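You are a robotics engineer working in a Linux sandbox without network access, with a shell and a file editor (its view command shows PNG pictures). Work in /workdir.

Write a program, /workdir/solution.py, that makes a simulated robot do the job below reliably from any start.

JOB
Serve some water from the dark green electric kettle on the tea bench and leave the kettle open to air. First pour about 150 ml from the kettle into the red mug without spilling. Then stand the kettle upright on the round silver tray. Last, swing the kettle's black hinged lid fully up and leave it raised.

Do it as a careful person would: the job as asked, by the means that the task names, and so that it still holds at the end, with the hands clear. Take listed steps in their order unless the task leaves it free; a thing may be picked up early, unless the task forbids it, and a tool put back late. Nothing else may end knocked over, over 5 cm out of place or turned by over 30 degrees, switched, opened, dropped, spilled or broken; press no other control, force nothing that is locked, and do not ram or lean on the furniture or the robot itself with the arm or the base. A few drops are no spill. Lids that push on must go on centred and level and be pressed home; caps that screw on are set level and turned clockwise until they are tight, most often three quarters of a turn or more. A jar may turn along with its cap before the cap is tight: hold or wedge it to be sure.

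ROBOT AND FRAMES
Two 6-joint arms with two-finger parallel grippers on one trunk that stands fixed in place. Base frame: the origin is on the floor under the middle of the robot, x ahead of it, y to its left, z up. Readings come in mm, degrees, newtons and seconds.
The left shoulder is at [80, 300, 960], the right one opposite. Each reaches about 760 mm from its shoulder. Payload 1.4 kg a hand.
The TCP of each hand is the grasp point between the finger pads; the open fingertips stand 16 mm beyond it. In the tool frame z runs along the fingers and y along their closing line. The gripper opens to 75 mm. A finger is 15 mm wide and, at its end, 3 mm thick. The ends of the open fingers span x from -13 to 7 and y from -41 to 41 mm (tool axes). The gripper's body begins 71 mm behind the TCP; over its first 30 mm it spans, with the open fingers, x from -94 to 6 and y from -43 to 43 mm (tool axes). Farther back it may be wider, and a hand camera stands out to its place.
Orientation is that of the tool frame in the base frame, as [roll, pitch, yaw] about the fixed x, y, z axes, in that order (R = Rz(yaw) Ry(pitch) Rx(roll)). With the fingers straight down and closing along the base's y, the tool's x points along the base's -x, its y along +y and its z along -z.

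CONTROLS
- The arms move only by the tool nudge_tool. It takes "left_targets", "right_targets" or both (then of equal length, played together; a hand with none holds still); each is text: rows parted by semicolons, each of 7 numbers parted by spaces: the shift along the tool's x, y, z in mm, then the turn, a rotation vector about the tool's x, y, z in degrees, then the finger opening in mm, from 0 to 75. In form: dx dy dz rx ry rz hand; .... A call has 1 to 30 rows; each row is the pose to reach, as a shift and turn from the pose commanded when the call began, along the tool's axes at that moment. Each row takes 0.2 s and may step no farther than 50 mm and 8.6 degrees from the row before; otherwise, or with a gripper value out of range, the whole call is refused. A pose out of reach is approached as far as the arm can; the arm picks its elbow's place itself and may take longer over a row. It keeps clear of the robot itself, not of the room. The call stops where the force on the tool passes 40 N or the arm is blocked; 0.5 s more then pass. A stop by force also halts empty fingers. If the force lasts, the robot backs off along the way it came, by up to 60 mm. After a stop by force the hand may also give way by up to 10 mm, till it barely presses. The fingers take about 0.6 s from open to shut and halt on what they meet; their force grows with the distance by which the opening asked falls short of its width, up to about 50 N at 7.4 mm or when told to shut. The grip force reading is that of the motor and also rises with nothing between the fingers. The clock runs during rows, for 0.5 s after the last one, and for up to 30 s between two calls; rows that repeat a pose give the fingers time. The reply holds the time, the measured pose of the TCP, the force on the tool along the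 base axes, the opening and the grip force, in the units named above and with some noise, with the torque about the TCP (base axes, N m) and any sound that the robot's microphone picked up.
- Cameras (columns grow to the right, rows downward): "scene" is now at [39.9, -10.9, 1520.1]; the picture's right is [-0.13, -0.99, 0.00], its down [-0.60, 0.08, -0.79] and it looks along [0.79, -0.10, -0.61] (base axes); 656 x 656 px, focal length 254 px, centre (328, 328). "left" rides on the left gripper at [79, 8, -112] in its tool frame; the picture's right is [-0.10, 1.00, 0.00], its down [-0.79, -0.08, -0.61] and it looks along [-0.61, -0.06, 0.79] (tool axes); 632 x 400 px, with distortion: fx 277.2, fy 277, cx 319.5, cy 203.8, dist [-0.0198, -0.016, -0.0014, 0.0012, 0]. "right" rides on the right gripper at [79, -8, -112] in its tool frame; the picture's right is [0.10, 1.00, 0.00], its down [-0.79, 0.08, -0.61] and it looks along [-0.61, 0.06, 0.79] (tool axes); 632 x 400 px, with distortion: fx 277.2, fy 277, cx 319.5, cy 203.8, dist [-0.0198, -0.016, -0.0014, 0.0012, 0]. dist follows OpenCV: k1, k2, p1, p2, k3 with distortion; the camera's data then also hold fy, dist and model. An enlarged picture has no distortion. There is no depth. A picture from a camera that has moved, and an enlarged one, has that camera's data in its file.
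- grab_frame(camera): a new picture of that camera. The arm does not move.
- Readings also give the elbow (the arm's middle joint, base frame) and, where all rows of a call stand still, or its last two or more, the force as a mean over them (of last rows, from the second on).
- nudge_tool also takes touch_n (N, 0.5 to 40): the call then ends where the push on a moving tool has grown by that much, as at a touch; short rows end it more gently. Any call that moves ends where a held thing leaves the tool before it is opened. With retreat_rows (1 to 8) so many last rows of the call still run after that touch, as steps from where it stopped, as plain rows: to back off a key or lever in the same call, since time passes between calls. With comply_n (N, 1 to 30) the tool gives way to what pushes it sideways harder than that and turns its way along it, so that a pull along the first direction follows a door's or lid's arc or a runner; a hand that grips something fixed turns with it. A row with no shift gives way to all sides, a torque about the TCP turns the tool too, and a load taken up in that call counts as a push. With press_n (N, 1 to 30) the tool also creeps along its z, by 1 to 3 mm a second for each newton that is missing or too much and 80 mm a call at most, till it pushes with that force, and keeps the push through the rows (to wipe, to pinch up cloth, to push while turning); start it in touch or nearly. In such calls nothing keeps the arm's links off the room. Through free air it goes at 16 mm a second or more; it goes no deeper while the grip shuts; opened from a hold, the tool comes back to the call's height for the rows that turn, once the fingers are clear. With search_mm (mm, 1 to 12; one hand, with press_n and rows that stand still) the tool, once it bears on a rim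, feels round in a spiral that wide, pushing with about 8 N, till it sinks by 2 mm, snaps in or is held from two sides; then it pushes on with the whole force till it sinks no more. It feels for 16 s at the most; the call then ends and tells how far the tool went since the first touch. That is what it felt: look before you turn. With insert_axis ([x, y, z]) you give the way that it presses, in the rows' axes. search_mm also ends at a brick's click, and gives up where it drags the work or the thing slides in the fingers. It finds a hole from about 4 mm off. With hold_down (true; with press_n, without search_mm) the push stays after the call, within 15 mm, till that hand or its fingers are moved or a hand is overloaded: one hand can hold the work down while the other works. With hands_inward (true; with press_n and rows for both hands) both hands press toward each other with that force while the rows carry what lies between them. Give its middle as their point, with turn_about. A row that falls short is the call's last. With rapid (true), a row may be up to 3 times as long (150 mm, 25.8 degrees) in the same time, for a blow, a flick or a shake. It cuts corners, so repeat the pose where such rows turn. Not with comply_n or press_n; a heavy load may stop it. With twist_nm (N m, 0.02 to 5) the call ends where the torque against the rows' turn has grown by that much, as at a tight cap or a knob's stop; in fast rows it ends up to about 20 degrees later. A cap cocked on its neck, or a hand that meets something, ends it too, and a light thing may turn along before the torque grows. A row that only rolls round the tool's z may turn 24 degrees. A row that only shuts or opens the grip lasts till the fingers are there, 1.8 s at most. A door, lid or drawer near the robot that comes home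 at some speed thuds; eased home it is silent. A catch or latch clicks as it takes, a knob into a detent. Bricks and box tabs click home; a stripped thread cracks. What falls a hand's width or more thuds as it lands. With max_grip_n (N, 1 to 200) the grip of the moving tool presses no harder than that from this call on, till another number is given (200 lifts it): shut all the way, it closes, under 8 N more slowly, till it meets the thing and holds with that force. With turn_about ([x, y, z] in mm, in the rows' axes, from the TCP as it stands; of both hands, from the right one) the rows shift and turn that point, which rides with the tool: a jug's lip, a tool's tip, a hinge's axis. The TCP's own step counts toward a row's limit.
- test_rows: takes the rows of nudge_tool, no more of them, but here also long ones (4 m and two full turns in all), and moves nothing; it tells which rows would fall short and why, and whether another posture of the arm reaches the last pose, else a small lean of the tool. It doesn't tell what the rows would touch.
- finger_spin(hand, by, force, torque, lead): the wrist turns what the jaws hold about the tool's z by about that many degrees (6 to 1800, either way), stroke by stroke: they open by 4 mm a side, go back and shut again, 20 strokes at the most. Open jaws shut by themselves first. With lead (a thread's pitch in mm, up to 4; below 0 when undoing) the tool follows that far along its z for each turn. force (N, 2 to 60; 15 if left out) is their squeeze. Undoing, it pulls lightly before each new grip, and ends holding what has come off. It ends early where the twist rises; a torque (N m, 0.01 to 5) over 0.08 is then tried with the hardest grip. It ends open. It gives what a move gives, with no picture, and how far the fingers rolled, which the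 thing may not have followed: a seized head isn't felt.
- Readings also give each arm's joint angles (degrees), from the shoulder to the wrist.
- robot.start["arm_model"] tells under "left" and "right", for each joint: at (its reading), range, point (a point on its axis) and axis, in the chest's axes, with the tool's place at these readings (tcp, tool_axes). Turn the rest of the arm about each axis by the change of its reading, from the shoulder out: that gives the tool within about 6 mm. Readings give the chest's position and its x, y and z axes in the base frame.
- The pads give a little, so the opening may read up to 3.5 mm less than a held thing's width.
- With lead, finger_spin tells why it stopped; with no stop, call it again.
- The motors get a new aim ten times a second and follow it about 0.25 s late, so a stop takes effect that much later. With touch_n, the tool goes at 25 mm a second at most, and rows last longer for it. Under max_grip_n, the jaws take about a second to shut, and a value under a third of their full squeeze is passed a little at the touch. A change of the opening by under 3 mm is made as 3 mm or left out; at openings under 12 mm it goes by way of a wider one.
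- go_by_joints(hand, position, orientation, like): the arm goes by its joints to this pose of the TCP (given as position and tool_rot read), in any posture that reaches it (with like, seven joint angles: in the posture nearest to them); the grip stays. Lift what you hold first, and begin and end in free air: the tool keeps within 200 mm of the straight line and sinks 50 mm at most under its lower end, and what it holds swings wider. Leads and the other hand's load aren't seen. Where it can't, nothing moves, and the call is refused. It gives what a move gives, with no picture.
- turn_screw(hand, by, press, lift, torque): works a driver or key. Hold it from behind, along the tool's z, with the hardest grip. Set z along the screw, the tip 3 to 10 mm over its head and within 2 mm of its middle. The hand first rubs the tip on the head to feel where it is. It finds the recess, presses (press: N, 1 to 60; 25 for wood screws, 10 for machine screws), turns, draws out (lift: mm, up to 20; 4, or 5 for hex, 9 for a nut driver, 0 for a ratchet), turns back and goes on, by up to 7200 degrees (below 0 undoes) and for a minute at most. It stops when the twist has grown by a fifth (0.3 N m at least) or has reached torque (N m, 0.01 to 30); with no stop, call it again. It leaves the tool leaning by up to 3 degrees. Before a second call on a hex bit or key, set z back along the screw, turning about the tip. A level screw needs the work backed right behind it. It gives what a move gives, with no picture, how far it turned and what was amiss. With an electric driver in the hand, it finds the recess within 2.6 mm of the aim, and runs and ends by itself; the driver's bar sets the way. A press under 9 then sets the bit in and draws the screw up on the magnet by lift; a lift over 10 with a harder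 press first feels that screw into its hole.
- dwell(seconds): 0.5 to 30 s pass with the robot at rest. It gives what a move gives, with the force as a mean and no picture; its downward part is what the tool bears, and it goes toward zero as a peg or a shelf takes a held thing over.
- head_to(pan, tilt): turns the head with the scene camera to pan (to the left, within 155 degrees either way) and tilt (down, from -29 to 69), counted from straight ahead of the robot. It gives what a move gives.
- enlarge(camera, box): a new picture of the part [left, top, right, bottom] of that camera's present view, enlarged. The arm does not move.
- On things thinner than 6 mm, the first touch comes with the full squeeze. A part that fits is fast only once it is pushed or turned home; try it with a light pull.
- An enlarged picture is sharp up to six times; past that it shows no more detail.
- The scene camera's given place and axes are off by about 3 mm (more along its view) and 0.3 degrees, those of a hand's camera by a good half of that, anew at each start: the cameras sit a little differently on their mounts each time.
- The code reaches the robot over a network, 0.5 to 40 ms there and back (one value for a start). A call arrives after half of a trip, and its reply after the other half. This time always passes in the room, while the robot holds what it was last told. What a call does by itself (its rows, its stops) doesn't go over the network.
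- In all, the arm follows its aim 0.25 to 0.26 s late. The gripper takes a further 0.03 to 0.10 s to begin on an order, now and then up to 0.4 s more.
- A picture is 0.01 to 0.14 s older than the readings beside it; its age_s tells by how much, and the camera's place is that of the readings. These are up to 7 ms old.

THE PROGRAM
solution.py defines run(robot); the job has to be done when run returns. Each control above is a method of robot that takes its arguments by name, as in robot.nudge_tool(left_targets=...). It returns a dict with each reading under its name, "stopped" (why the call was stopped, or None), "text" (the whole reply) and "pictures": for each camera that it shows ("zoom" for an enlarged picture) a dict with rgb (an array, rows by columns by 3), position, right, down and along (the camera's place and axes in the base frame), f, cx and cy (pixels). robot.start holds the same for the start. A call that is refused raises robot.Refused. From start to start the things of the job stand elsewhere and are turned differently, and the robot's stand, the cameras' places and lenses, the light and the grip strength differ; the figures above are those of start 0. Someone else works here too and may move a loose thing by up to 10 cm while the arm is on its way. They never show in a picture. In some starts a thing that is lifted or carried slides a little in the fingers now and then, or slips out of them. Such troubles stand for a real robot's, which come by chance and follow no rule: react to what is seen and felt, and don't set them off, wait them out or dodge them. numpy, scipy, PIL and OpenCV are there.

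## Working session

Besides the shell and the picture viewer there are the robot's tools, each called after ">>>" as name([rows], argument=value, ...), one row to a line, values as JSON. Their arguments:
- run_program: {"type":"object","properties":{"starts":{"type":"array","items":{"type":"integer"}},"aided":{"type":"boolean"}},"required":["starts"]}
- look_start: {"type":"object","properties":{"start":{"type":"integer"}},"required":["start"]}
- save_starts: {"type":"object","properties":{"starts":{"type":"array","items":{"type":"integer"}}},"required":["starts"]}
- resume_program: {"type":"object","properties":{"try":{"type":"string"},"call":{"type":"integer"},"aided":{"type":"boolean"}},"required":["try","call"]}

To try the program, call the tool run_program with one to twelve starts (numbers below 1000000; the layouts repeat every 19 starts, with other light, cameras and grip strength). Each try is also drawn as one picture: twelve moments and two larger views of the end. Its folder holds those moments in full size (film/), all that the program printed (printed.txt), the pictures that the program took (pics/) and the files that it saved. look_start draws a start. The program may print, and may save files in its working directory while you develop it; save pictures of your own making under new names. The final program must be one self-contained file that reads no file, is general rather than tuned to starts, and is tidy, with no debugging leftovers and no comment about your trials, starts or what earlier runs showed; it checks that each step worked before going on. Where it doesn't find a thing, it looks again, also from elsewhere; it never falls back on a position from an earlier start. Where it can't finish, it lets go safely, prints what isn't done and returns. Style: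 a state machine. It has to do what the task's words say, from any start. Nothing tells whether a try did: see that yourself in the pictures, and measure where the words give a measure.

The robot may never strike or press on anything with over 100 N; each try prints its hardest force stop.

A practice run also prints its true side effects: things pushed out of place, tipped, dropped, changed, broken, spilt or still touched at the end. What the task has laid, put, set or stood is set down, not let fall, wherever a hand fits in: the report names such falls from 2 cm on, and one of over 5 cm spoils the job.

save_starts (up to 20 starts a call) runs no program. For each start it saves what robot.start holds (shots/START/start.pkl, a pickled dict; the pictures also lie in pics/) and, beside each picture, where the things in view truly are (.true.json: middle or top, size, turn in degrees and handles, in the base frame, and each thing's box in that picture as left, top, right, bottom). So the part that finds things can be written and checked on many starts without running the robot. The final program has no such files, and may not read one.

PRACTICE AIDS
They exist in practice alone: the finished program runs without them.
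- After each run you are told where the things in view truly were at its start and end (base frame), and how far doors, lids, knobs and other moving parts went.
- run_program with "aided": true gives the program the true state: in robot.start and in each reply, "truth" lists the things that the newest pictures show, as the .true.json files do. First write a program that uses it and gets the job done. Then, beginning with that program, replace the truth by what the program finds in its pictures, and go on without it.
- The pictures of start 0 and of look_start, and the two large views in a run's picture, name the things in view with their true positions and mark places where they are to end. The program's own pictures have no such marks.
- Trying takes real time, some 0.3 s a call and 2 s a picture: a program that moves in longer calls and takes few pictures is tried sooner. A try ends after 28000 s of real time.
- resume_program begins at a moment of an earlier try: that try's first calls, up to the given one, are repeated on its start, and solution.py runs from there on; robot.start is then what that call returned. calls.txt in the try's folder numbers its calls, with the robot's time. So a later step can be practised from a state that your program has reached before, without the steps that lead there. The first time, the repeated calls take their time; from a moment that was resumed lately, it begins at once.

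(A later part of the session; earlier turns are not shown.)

>>> resume_program(try="runs/005_start1", call=39, aided=true)

```text
start 1: the program ran to its end; ended at 52 s after 3 calls; force stops 0; side effects: kettle tipped; spilled 134 ml or g; brass pot was pushed out of place; kettle was dropped, not set down; something was spilt; picture: runs/012_start1/film.png
truly, at the start (base frame, mm): kettle middle [550.0, 149.0, 1018.0], turned -90.0 degrees; mug middle [531.0, -308.0, 969.0], turned 104.0 degrees; serving tray top [550.0, -60.0, 922.0], turned 0.0 degrees; kettle lid middle [551.0, 177.0, 1119.0], turned to -0.0 degrees (shut 0.0, open 82.0); kettle switch middle [453.0, 125.0, 942.0], turned to -0.0 degrees (shut 0.0, open 14.0); saucer middle [670.0, 280.0, 928.0], turned -115.0 degrees; spoons drawer middle [528.0, 121.0, 764.0], slid to 0.0 (shut 0.0, open 336.0); tokens drawer middle [528.0, -330.0, 764.0], slid to 0.0 (shut 0.0, open 336.0); tea glass middle [660.0, -380.0, 966.0], turned 150.0 degrees; serving tray middle [550.0, -60.0, 930.0], turned 0.0 degrees
truly, at the end (base frame, mm): kettle middle [583.0, -159.0, 997.0], turned 173.0 degrees; mug middle [531.0, -308.0, 969.0], turned 104.0 degrees; serving tray top [560.0, -56.0, 923.0], turned -2.0 degrees; kettle lid middle [593.0, -262.0, 1013.0], turned to 0.0 degrees (shut 0.0, open 82.0); kettle switch middle [530.0, -72.0, 1069.0], turned to 0.0 degrees (shut 0.0, open 14.0); tea glass middle [660.0, -380.0, 966.0], turned 150.0 degrees
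truly, parts that move: kettle lid turns from 0 (shut) to 82 (open) degrees: -0 at the start, -0 to -0 on the way, 0 at the end; kettle switch turns from 0 (shut) to 14 (open) degrees: -0 at the start, -0 to -0 on the way, 0 at the end; spoons drawer slides from 0 (shut) to 336 (open) mm: 0 at the start, 0 to 0 on the way, 0 at the end; tokens drawer slides from 0 (shut) to 336 (open) mm: 0 at the start, 0 to 0 on the way, 0 at the end; coffee plunger slides from 0 (shut) to 12 (open) mm: -0 at the start, -0 to -0 on the way, -0 at the end
start left t=43.0 pos [ 448.7   56.  1204.6] err [  4.8  -4.1 -54.4] rot err [2.6 7.5 1. ] dq [ 0.2  1.8  2.6  6.4  1.2 -5.4] F [-0.24, 0.31, -8.14] Tq [-1.02, 0.03, 0.11] w 25.2 59.9
ready left t=46.3 pos [ 551.2  211.7 1246.9] err [ 12.9  -9.2 -62. ] rot err [-0.6  7.8 -0.3] dq [ 0.   2.   3.9  5.6  0.2 -6.1] F [-4.6, 2.0, -15.2] Tq [-1.03, -0.46, 0.08] w 25.2 60.4
max lag 136.3791853141849
   odd: {'stopped': 'stopped in row 24 (left hand): the held thing left the tool; the commanded pose is now the measured one', 'heard': 'thud', 'stopped in row 24 (left hand)': 'the held thing left the tool; the commanded pose is now the measured one'}
30 380 lag 73.9 25.4 left t=52.3 pos [ 449.1    7.2 1376.2] err [61.8 23.5 32.9] rot err [-10.2   2.7  23.2] dq [ 0.2 -0.6 -0.3 -1.5 25.1 -0.7] F [0.6, -0.7, 3.3] Tq [0.04, 0.06, 0.05] w 0.0 42.8
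      kettle [ 623.5  -65.5 1007.1] up [ -8.5 -56.6   1.9] in hand: bar [ 415.1 -209.7   62.2] rot [0. 0. 0.]
```

```bash
cd /workdir && ls && ls runs && cat dev/base.py && cat dev/exp_lib.py
```

```text
dev
geo.py
mont.py
pics
runs
shots
solution.py
start0
002_start1
003_start1
003_start4
003_start5
004_start1
005_start1
006_start1
007_start1
008_start1
009_start1
010_start1
011_start3
012_start1
import math
import pickle

import cv2
import numpy as np
from scipy.spatial.transform import Rotation

UP = np.array([0.0, 0.0, 1.0])


def rot(axis, degrees):
    axis = np.asarray(axis, float)
    return Rotation.from_rotvec(axis / np.linalg.norm(axis) * math.radians(degrees)).as_matrix()


def rotvec(R):
    return np.degrees(Rotation.from_matrix(R).as_rotvec())


def pose(R, p):
    T = np.eye(4)
    T[:3, :3], T[:3, 3] = R, p
    return T


def inv(T):
    return pose(T[:3, :3].T, -T[:3, :3].T @ T[:3, 3])


def apply(T, P):
    return np.asarray(P, float) @ T[:3, :3].T + T[:3, 3]


def heading(degrees):
    return np.array([math.cos(math.radians(degrees)), math.sin(math.radians(degrees)), 0.0])


def blend(A, B, s):
    turn = Rotation.from_matrix(A[:3, :3].T @ B[:3, :3]).as_rotvec()
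    return pose(A[:3, :3] @ Rotation.from_rotvec(turn * s).as_matrix(), A[:3, 3] * (1 - s) + B[:3, 3] * s)


def gap(A, B):
    return np.linalg.norm(A[:3, 3] - B[:3, 3]), np.linalg.norm(rotvec(A[:3, :3].T @ B[:3, :3]))


def level_tool(yaw, pitch=0.0):
    """Tool axes with the fingers along the heading yaw, pitched down, closing horizontally."""
    R = np.array([[0.0, 0, 1], [0, 1, 0], [-1, 0, 0]])
    return rot(UP, yaw) @ rot([0, 1, 0], pitch) @ R


class Kin:
    """Joints: bearing, shoulder, elbow, wrist pitch, wrist yaw (to the left), roll."""
    UPPER, FORE, BEND, LINK, HAND, OFFSET, ROOT = 264.0, 252.3, 13.76, 74.0, 166.3, 44.0, 20.0

    def __init__(self, side):
        self.side = side
        self.sign = 1.0 if side == "left" else -1.0
        self.base = np.array([60.0, 300.0 * self.sign, 960.0])
        self.low = np.array([-148.0, -88, 2, -88, -88, -118])
        self.high = np.array([148.0, 118, 175, 88, 88, 118])

    def from_reading(self, a):
        s = self.sign
        return np.array([-s * a[0], a[1], a[3], a[4], s * (a[5] - 90), -s * a[6]])

    def chain(self, q):
        out, left = heading(q[0]), heading(q[0] + 90)
        def along(a):
            return out * math.sin(math.radians(a)) + UP * math.cos(math.radians(a))
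        shoulder = self.base + self.ROOT * out
        elbow = shoulder + self.UPPER * along(q[1])
        fore = elbow + self.FORE * along(q[1] + q[2] - self.BEND)
        link = along(q[1] + q[2] + q[3])
        wrist = fore + self.LINK * link
        x0 = along(q[1] + q[2] + q[3] + 90)
        c, s = math.cos(math.radians(q[4])), math.sin(math.radians(q[4]))
        z, y0 = c * link + s * left, c * left - s * link
        c, s = math.cos(math.radians(q[5])), math.sin(math.radians(q[5]))
        x, y = c * x0 + s * y0, c * y0 - s * x0
        T = pose(np.column_stack([x, y, z]), wrist + self.HAND * z + self.OFFSET * x)
        return shoulder, elbow, fore, wrist, T

    def fk(self, q):
        return self.chain(q)[4]

    def ik(self, T):
        x, z = T[:3, 0], T[:3, 2]
        w = T[:3, 3] - self.HAND * z - self.OFFSET * x - self.base
        q0 = math.degrees(math.atan2(w[1], w[0]))
        out, left = heading(q0), heading(q0 + 90)
        side = max(-1.0, min(1.0, z @ left))
        a = math.atan2(z @ out, z[2])
        if a < -math.pi / 2:
            a += 2 * math.pi
        link = out * math.sin(a) + UP * math.cos(a)
        x0 = out * math.cos(a) - UP * math.sin(a)
        y0 = math.sqrt(1 - side * side) * left - side * link
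        r, h = w @ out - self.ROOT - self.LINK * math.sin(a), w[2] - self.LINK * math.cos(a)
        c = (r * r + h * h - self.UPPER ** 2 - self.FORE ** 2) / (2 * self.UPPER * self.FORE)
        if abs(c) > 1:
            return None
        e = math.acos(c)
        q1 = math.degrees(math.atan2(r, h) - math.atan2(self.FORE * math.sin(e), self.UPPER + self.FORE * c))
        q2 = math.degrees(e) + self.BEND
        return np.array([q0, q1, q2, math.degrees(a) - q1 - q2, math.degrees(math.asin(side)),
                         math.degrees(math.atan2(x @ y0, x @ x0))])

    def margin(self, q):
        return -99.0 if q is None else float(min((q - self.low).min(), (self.high - q).min()))


def read_pose(r, side):
    return pose(Rotation.from_euler("xyz", r[side + "_tool_rot"], degrees=True).as_matrix(), r[side + "_position"])

np.set_printoptions(precision=1, suppress=True, linewidth=200)

class Bot:
    def __init__(self, robot):
        self.robot = robot
        self.r = robot.start
        self.kin = {s: Kin(s) for s in ("left", "right")}
        self.cmd = {s: read_pose(self.r, s) for s in self.kin} if "left_position" in self.r else {}
        self.grip = {"left": 75.0, "right": 75.0}
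        self.cam = robot.start["pictures"].get("scene") if robot.start.get("pictures") else None
        self.truth = robot.start.get("truth")
        self.log = []

    def note(self, r):
        if "left_position" in r:
            self.r = r
        if "truth" in r:
            self.truth = r["truth"]
        return r

    def thing(self, name):
        return [x for x in self.truth if x["name"] == name and "centre" in x][0]

    def path(self, side, poses, grip=None, step=45, turn=7.5, **kw):
        dense, last = [], self.cmd[side]
        for T in poses:
            d, a = gap(last, T)
            n = max(1, math.ceil(d / step), math.ceil(a / turn))
            dense += [blend(last, T, (i + 1) / n) for i in range(n)]
            last = T
        if grip is not None:
            self.grip[side] = grip
        while dense:
            part, dense = dense[:30], dense[30:]
            rows = []
            for T in part:
                D = inv(self.cmd[side]) @ T
                rows.append(" ".join("%.3f" % v for v in [*D[:3, 3], *rotvec(D[:3, :3]), self.grip[side]]))
            r = self.note(self.robot.nudge_tool(**{side + "_targets": "; ".join(rows)}, **kw))
            self.cmd[side] = part[-1]
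            odd = {k: v for k, v in r.items() if isinstance(v, str) and k != "text"}
            if odd:
                print("   odd:", odd)
            if r["stopped"]:
                return r
        return r

    def joints(self, side, q, **kw):
        k = self.kin[side]
        q0 = k.ik(self.cmd[side])
        n = int(np.abs(q - q0).max() / 4) + 1
        return self.path(side, [k.fk(q0 + (np.array(q) - q0) * (i + 1) / n) for i in range(n)], **kw)

    def show(self, side, tag=""):
        r = self.r
        T = read_pose(r, side)
        C = self.cmd[side]
        k = self.kin[side]
        print(tag, side, "t=%.1f" % r["clock"], "pos", T[:3, 3], "err", T[:3, 3] - C[:3, 3], "rot err", rotvec(T[:3, :3] @ C[:3, :3].T),
              "dq", k.from_reading(r[side + "_joint angles"]) - k.ik(C), "F", r.get(side + "_mean force", r[side + "_wrist_force"]), "Tq", r[side + "_torque"], "w", r[side + "_grip_width"], r[side + "_finger_force"])

    def zoom(self, p, R, camera="scene"):
        c = self.cam if camera == "scene" else self.robot.grab_frame(camera=camera)["pictures"][camera]
        d = np.array(p) - c["position"]
        z = d @ c["along"]
        u, v, h = c["cx"] + c["f"] * (d @ c["right"]) / z, c["cy"] + c["f"] * (d @ c["down"]) / z, R * c["f"] / z
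        H, W = c["rgb"].shape[:2]
        return self.note(self.robot.enlarge(camera=camera, box=[max(0, int(u - h)), max(0, int(v - h)), min(W, int(u + h)), min(H, int(v + h))]))

    def head(self, pan, tilt):
        r = self.note(self.robot.head_to(pan=pan, tilt=tilt))
        if "scene" not in r["pictures"]:
            r = self.robot.grab_frame(camera="scene")
        self.cam = r["pictures"]["scene"]

    def kettle(self):
        k = self.thing("kettle")
        h = heading(k["yaw"])
        c = np.array(k["centre"]) - 29 * h
        c[2] = 920
        return pose(rot(UP, k["yaw"]), c)

    def ready(self, side, bearing=0):
        T = self.cmd[side].copy()
        if T[2, 3] < 1000:
            T[2, 3] = 1025
            self.path(side, [T])
        self.joints(side, np.array([bearing, -55, 135, 20, 0, 0.0]))

    def points(self):
        out = {}
        for x in self.truth:
            if x["name"].startswith("kettle"):
                out[x["name"] + " c"] = x["centre"]
                out[x["name"] + " h"] = x["handles"][0]
                if "pivot" in x:
                    out[x["name"] + " p"] = x["pivot"]
                if x["name"] == "kettle lid":
                    out["ax"] = np.array(x["pivot"]) + 100 * np.array(x["axis"])
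                    if abs(x["now"]) > 1:
                        del out["kettle lid c"], out["kettle lid h"]
        return out

    MODEL = {"kettle c": (29, 0, 98), "kettle h": (122.6, 0, 113), "kettle lid c": (1, 0.5, 199), "kettle lid h": (-15, 0, 222),
             "kettle lid p": (59.3, 0, 199), "ax": (59.3, 100, 199), "kettle switch c": (53, -96.7, 22), "kettle switch h": (56, -101, 26), "kettle switch p": (34.2, -63, 22)}

    def true_pose(self):
        p = self.points()
        A = np.array([self.MODEL[k] for k in p], float)
        B = np.array([p[k] for k in p], float)
        R = Rotation.align_vectors(B - B.mean(0), A - A.mean(0))[0].as_matrix()
        return pose(R, B.mean(0) - R @ A.mean(0))

    def q(self, side):
        return self.kin[side].from_reading(self.r[side + "_joint angles"])

    def servo(self, side, T, n=3, gain=0.9):
        k = self.kin[side]
        qd = k.ik(T)
        for i in range(n):
            self.joints(side, k.ik(self.cmd[side]) + gain * (qd - self.q(side)))

    def record(self, side, tag):
        K = self.true_pose()
        T = read_pose(self.r, side)
        self.log.append(dict(tag=tag, side=side, cmd=self.cmd[side].copy(), read=T, q=self.q(side), K=K, F=self.r.get(side + "_mean force", self.r[side + "_wrist_force"]), Tq=self.r[side + "_torque"], t=self.r["clock"]))
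        H = inv(T) @ K
        if not hasattr(self, "H0"):
            self.H0 = H
        self.show(side, tag)
        print("      kettle", K[:3, 3], "up", K[:3, 2] * 57.3, "in hand: bar", apply(H, [121, 0, 148]), "rot", rotvec(H[:3, :3] @ self.H0[:3, :3].T))
        pickle.dump(self.log, open("log.pkl", "wb"))

    KP = np.array([80, 80, 80, 10, 10, 10.0])

    def sag(self, side, q, com, weight):
        k = self.kin[side]
        g = np.zeros(6)
        for j in range(6):
            d = np.zeros(6); d[j] = 0.5
            g[j] = (apply(k.fk(q + d), com)[2] - apply(k.fk(q - d), com)[2]) / 1000 / math.radians(1)
        return np.degrees(weight * g / self.KP)
```

```bash
cd /workdir && cat dev/hold1.py dev/e3.py && cat runs/012_start1/printed.txt && ls runs/012_start1 runs/012_start1/film && cat runs/012_start1/calls.txt | tail -8 | cut -c1-400
```

```text
def held(robot):
    b = Bot(robot)
    b.cmd["left"] = np.array([[0.14163071324178292, 0.02348960477844931, 0.989640833602765, 443.86225248828015], [-0.056033615938403, 0.9983058114437389, -0.01567611949831637, 60.11467213945807], [-0.9883324212791418, -0.053232934401648495, 0.1427069716008942, 1259.033986118603], [0.0, 0.0, 0.0, 1.0]])
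    b.grip["left"] = 0
    return b, "left", b.kin["left"]
COM = np.array([85, 110, -5.0])
def run(robot):
    b, S, k = held(robot)
    b.show(S, "start")
    def aim(T):
        q = k.ik(T)
        return q + b.sag(S, q, COM, 10.5)
    def at(r, d, be=-25):
        w = k.base + heading(be) * r
        return pose(level_tool(be + d), w + 166 * heading(be + d) + [0, 0, 290])
    b.joints(S, aim(at(380, 50)), step=20, turn=3)
    b.show(S, "ready")
    for n, r in ((30, 380), (20, 380), (30, 450), (30, 450)):
        for ds in (np.linspace(50, -65, n + 1), np.linspace(-65, 50, n + 1)):
            b.joints(S, aim(at(r, ds[0])), step=20, turn=3)
            P = [k.fk(aim(at(r, d))) for d in ds[1:]]
            print("max lag", max(gap(p, at(r, d))[0] for p, d in zip(P, ds[1:])))
            res = b.path(S, P, step=49, turn=8.5)
            b.record(S, "%d %d lag %.1f %.1f" % (n, r, *gap(b.cmd[S], read_pose(b.r, S))))
            if res["stopped"]:
                return
start left t=43.0 pos [ 448.7   56.  1204.6] err [  4.8  -4.1 -54.4] rot err [2.6 7.5 1. ] dq [ 0.2  1.8  2.6  6.4  1.2 -5.4] F [-0.24, 0.31, -8.14] Tq [-1.02, 0.03, 0.11] w 25.2 59.9
ready left t=46.3 pos [ 551.2  211.7 1246.9] err [ 12.9  -9.2 -62. ] rot err [-0.6  7.8 -0.3] dq [ 0.   2.   3.9  5.6  0.2 -6.1] F [-4.6, 2.0, -15.2] Tq [-1.03, -0.46, 0.08] w 25.2 60.4
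max lag 136.3791853141849
   odd: {'stopped': 'stopped in row 24 (left hand): the held thing left the tool; the commanded pose is now the measured one', 'heard': 'thud', 'stopped in row 24 (left hand)': 'the held thing left the tool; the commanded pose is now the measured one'}
30 380 lag 73.9 25.4 left t=52.3 pos [ 449.1    7.2 1376.2] err [61.8 23.5 32.9] rot err [-10.2   2.7  23.2] dq [ 0.2 -0.6 -0.3 -1.5 25.1 -0.7] F [0.6, -0.7, 3.3] Tq [0.04, 0.06, 0.05] w 0.0 42.8
      kettle [ 623.5  -65.5 1007.1] up [ -8.5 -56.6   1.9] in hand: bar [ 415.1 -209.7   62.2] rot [0. 0. 0.]
runs/012_start1:
calls.txt
film
film.png
log.pkl
printed.txt
solution.py

runs/012_start1/film:
00_41s.png
01_41s.png
02_47s.png
03_47s.png
04_47s.png
05_47s.png
06_52s.png
07_52s.png
08_52s.png
09_52s.png
10_52s.png
11_52s.png
35 37.5 s dwell
36 40.0 s nudge_tool
37 40.8 s nudge_tool
38 41.5 s nudge_tool
39 43.0 s dwell
40 46.3 s nudge_tool
41 47.0 s nudge_tool
42 52.3 s nudge_tool
```

View /workdir/runs/012_start1/film.png

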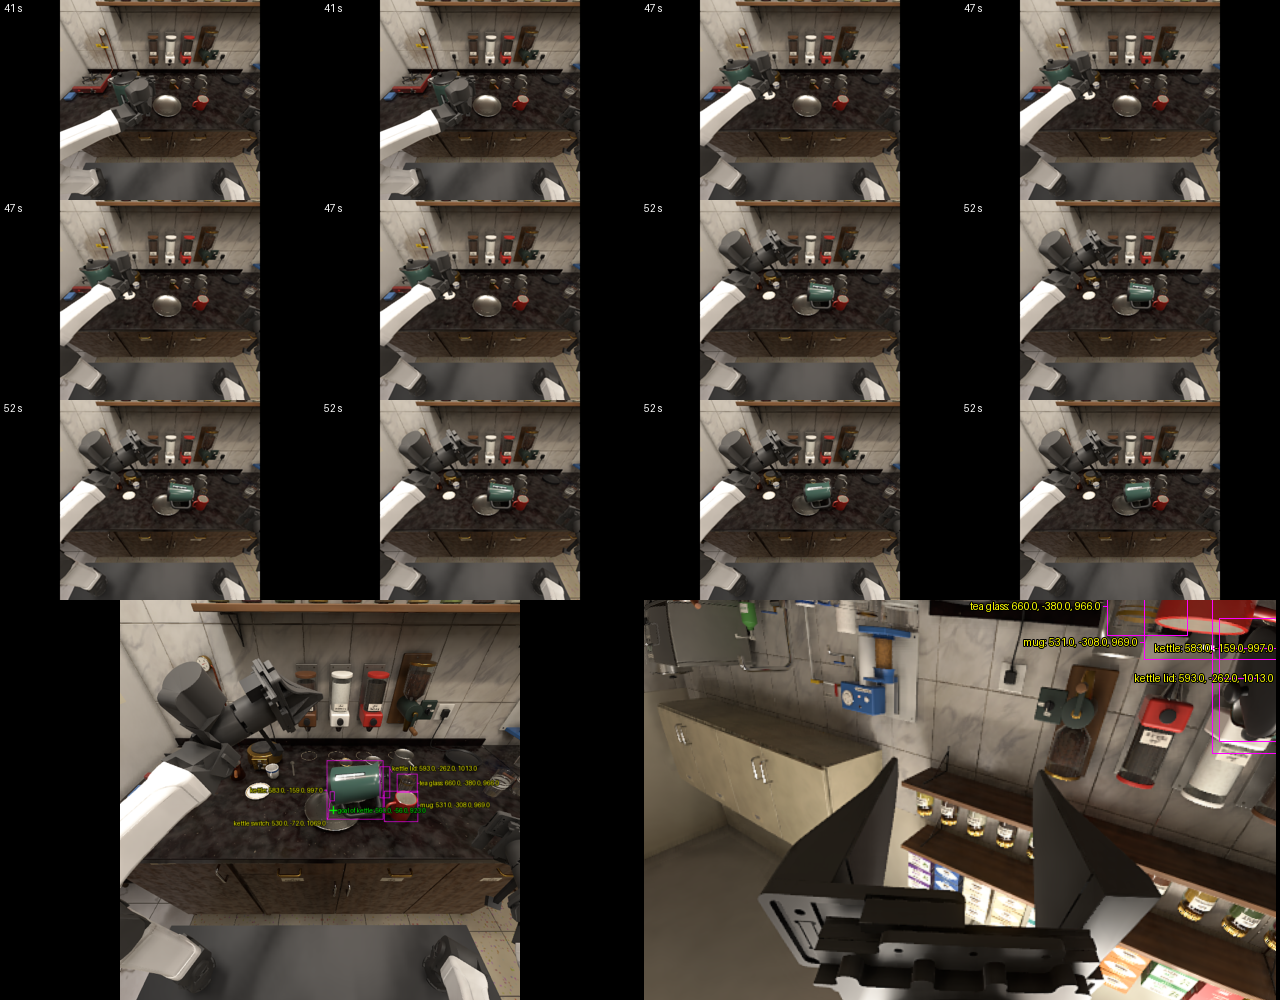

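View /workdir/start0/pics/000_scene.png

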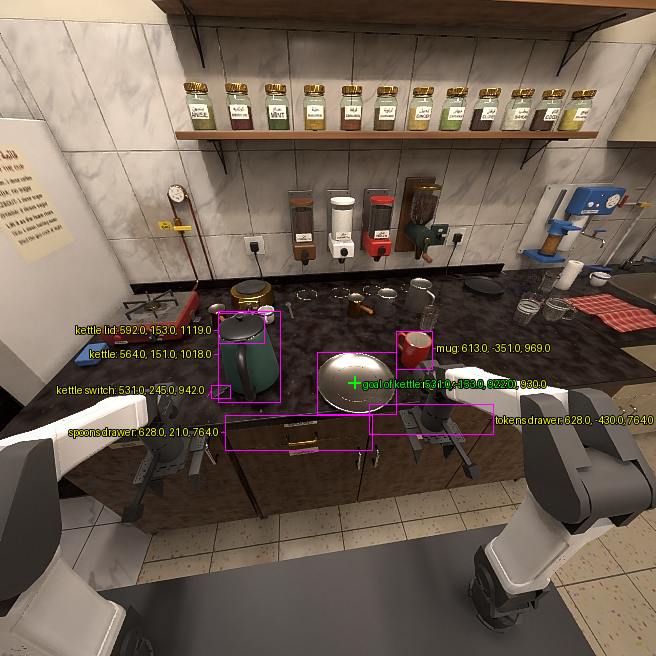

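```bash
cd /workdir && cat dev/e1.py dev/e2.py dev/e4.py; cat dev/ana.py; cat geo.py mont.py
```

```text
def run(robot):
    b = Bot(robot)
    for s in ("left", "right"):
        b.ready(s, 20 if s == "left" else -10)
        b.show(s)
    for pan in (70, 140, -70, -140):
        b.head(pan, 35)
    b.head(0, 45)
    K = b.kettle()
    bar = apply(K, [120, 0, 148])
    G = pose(level_tool(0), bar)
    pre = G @ pose(np.eye(3), [0, 0, -90])
    k = b.kin["right"]
    print(k.ik(G), k.ik(pre))
    b.joints("right", k.ik(pre), grip=50)
    b.show("right", "pre")
    b.zoom(bar + [0, 0, -20], 200)
    robot.grab_frame(camera="right")
    b.path("right", [G], step=15)
    b.show("right", "in")
    b.zoom(bar, 100)
    robot.grab_frame(camera="right")
    b.path("right", [G] * 5, grip=0)
    b.show("right", "shut")
    b.zoom(bar, 100)
    print(b.thing("kettle"))
    for dz in (10, 20, 30, 45, 60, 80):
        b.path("right", [pose(np.eye(3), [0, 0, dz]) @ G] * 3, step=10)
        b.show("right", "lift %d" % dz)
        print(b.thing("kettle"), b.thing("kettle lid"))
    b.zoom(bar + [0, 50, 0], 200)
    robot.grab_frame(camera="right")
    for i in range(3):
        b.note(robot.dwell(seconds=5))
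        b.show("right", "dwell")
        print(b.thing("kettle"))
    b.path("right", [G], step=8)
    b.show("right", "down")
    b.path("right", [G] * 4, grip=50)
    b.path("right", [pre])
    print(b.thing("kettle"))

def run(robot):
    b = Bot(robot)
    for s in ("left", "right"):
        b.ready(s, 10 if s == "left" else -30)
    b.head(0, 45)
    K = b.kettle()
    bar = apply(K, [120, 0, 148])
    G = pose(level_tool(0), bar + [6, 0, 0])
    pre = G @ pose(np.eye(3), [0, 0, -90])
    S = "left"
    k = b.kin[S]
    b.joints(S, np.array([-50, -55, 135, 20, 0, 0.0]), grip=50)
    b.joints(S, k.ik(pre))
    robot.grab_frame(camera=S)
    b.path(S, [G], step=15)
    b.servo(S, G, 1)
    b.record(S, "in")
    b.note(robot.grab_frame(camera=S))
    b.path(S, [b.cmd[S]] * 5, grip=0)
    b.head(0, 45)
    b.record(S, "shut")
    for dz in (10, 20, 30, 40, 50, 50, 50):
        b.servo(S, pose(np.eye(3), [0, 0, dz]) @ G, 2)
        b.record(S, "lift %d" % dz)
    b.zoom(bar + [0, 50, 0], 200)
    robot.grab_frame(camera=S)
    b.head(0, 45)
    def go(T, tag):
        q = k.ik(T) + k.ik(b.cmd[S]) - b.q(S)
        b.joints(S, q, step=20, turn=3)
        b.servo(S, T, 2)
        b.note(robot.dwell(seconds=1))
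        b.record(S, tag)
    for (x, y, z, yaw, roll) in [(556, 55, 1200, 0, 0), (450, 55, 1200, 0, 0), (450, -50, 1200, -30, 0), (450, -50, 1200, -30, -15), (450, -50, 1200, -30, -25), (450, -50, 1200, -30, 0),
                                 (400, -150, 1200, -70, 0), (380, -200, 1200, -100, 0), (380, -200, 1200, -100, -20), (380, -200, 1200, -100, 0), (450, -50, 1200, -30, 0), (556, 55, 1200, 0, 0), (556, 55, 1120, 0, 0)]:
        go(pose(level_tool(yaw) @ rot(UP, roll), [x, y, z]), str((x, y, z, yaw, roll)))
    b.zoom(bar + [0, 50, 0], 200)
    robot.grab_frame(camera=S)

def run(robot):
    b = Bot(robot)
    for s in ("left", "right"):
        b.ready(s, 10 if s == "left" else -30)
    b.head(0, 35)
    S = "left"
    k = b.kin[S]
    for roll, grip in ((0, 75), (60, 75), (-60, 75), (-60, 22), (40, 22)):
        T = pose(level_tool(-70) @ rot(UP, roll), [330, -40, 1250])
        b.joints(S, k.ik(T), grip=grip)
        b.path(S, [T] * 4)
        b.show(S)
        b.zoom(apply(T, [0, 0, -90]), 170)
        b.log.append(read_pose(b.r, S))
    pickle.dump(b.log, open("log.pkl", "wb"))
import sys,json; sys.path.insert(0,'dev')
from base import *
np.set_printoptions(precision=0,suppress=True,linewidth=200)
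KP=np.array([80,80,80,10,10,10.])
def layouts():
    out=[]
    for i in range(19):
        t={x['name']:{**x,'centre':x.get('centre',x.get('top'))} for x in json.load(open(f'shots/{i}/pics/000_scene.true.json'))['things']}
        k=t['kettle']; c=np.array(k['centre'])-29*heading(k['yaw']); c[2]=920
        m=t['mug']; mc=np.array(m['centre'])-19.5*heading(m['yaw']); mc[2]=920
        tr=np.array(t['serving tray']['centre']); tr[2]=920
        out.append((pose(rot(UP,k['yaw']),c),mc,tr,t['spoons drawer']['centre'][0]))
    return out
def torques(k,q,P,W):
    sh,el,fo,wr,T=k.chain(q)
    left=heading(q[0]+90); z=T[:3,2]
    link=(wr-fo)/74; x0=np.cross(left,link)
    F=np.array([0,0,-W])
    return np.array([0]+[np.cross(P-o,F)@a for o,a in((sh,left),(el,left),(fo,left),(wr,-x0),(wr,z))])/1000
def lag(k,T,P,W):
    q=k.ik(T)
    if k.margin(q)<3: return None
    qc=q-np.degrees(torques(k,q,P,W)/KP)
    if k.margin(qc)<2: return None
    return gap(k.fk(qc),T)[0],q
def grasp(a,p,h=140): return pose(level_tool(180+a,p),[121,0,h])
if __name__=='__main__':
  for i,(K,m,tr,dx) in enumerate(layouts()):
    s=f'{i:2d} K{K[:2,3]} yaw {math.degrees(math.atan2(K[1,0],K[0,0])):5.0f} mug{m[:2]} tray{tr[:2]} dx {dx}'
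    K=K.copy(); K[2,3]+=30
    print(s)
    for side in('left','right'):
        k=Kin(side); s='     '+side[0]
        for a in(-90,-70,-50,-30,0,30,50,70,90):
            best=None
            for p in(0,15,30,45):
                r=lag(k,K@grasp(a,p),apply(K,[10,0,70]),11)
                if r and(best is None or r[0]<best[0]): best=(r[0],p)
            s+=f' {a}:'+('%3.0f(%2d)'%best if best else '   -   ')
        print(s)
import json, numpy as np, cv2
def load(f):
    c=json.load(open(f+'.json'))
    for k in('position','right','down','along'): c[k]=np.array(c[k],float)
    c['rgb']=cv2.imread(f+'.png')[:,:,::-1].copy()
    return c
def proj(c,P):
    d=np.asarray(P,float)-c['position']
    z=d@c['along']; x=d@c['right']/z; y=d@c['down']/z
    if 'dist' in c:
        k1,k2,p1,p2,k3=c['dist']; r=x*x+y*y; s=1+k1*r+k2*r*r+k3*r**3
        x,y=x*s+2*p1*x*y+p2*(r+2*x*x), y*s+p1*(r+2*y*y)+2*p2*x*y
    return np.stack([c['cx']+c['f']*x,c['cy']+c.get('fy',c['f'])*y],-1)
import sys
from PIL import Image, ImageDraw
def mont(files, out, cols=3, w=656, gamma=1.0):
    ims=[]
    for f in files:
        im=Image.open(f).convert('RGB')
        im=im.resize((w,int(im.height*w/im.width)),Image.LANCZOS)
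        if gamma!=1: im=im.point(lambda v:int(255*(v/255)**gamma))
        ImageDraw.Draw(im).text((3,3),'/'.join(f.split('/')[-3:]),fill=(255,255,0))
        ims.append(im)
    h=max(i.height for i in ims)
    rows=(len(ims)+cols-1)//cols
    W=Image.new('RGB',(cols*w,rows*h))
    for j,im in enumerate(ims): W.paste(im,((j%cols)*w,(j//cols)*h))
    W.save(out)
if __name__=='__main__':
    mont(sys.argv[5:],sys.argv[1],int(sys.argv[2]),int(sys.argv[3]),float(sys.argv[4]))
```

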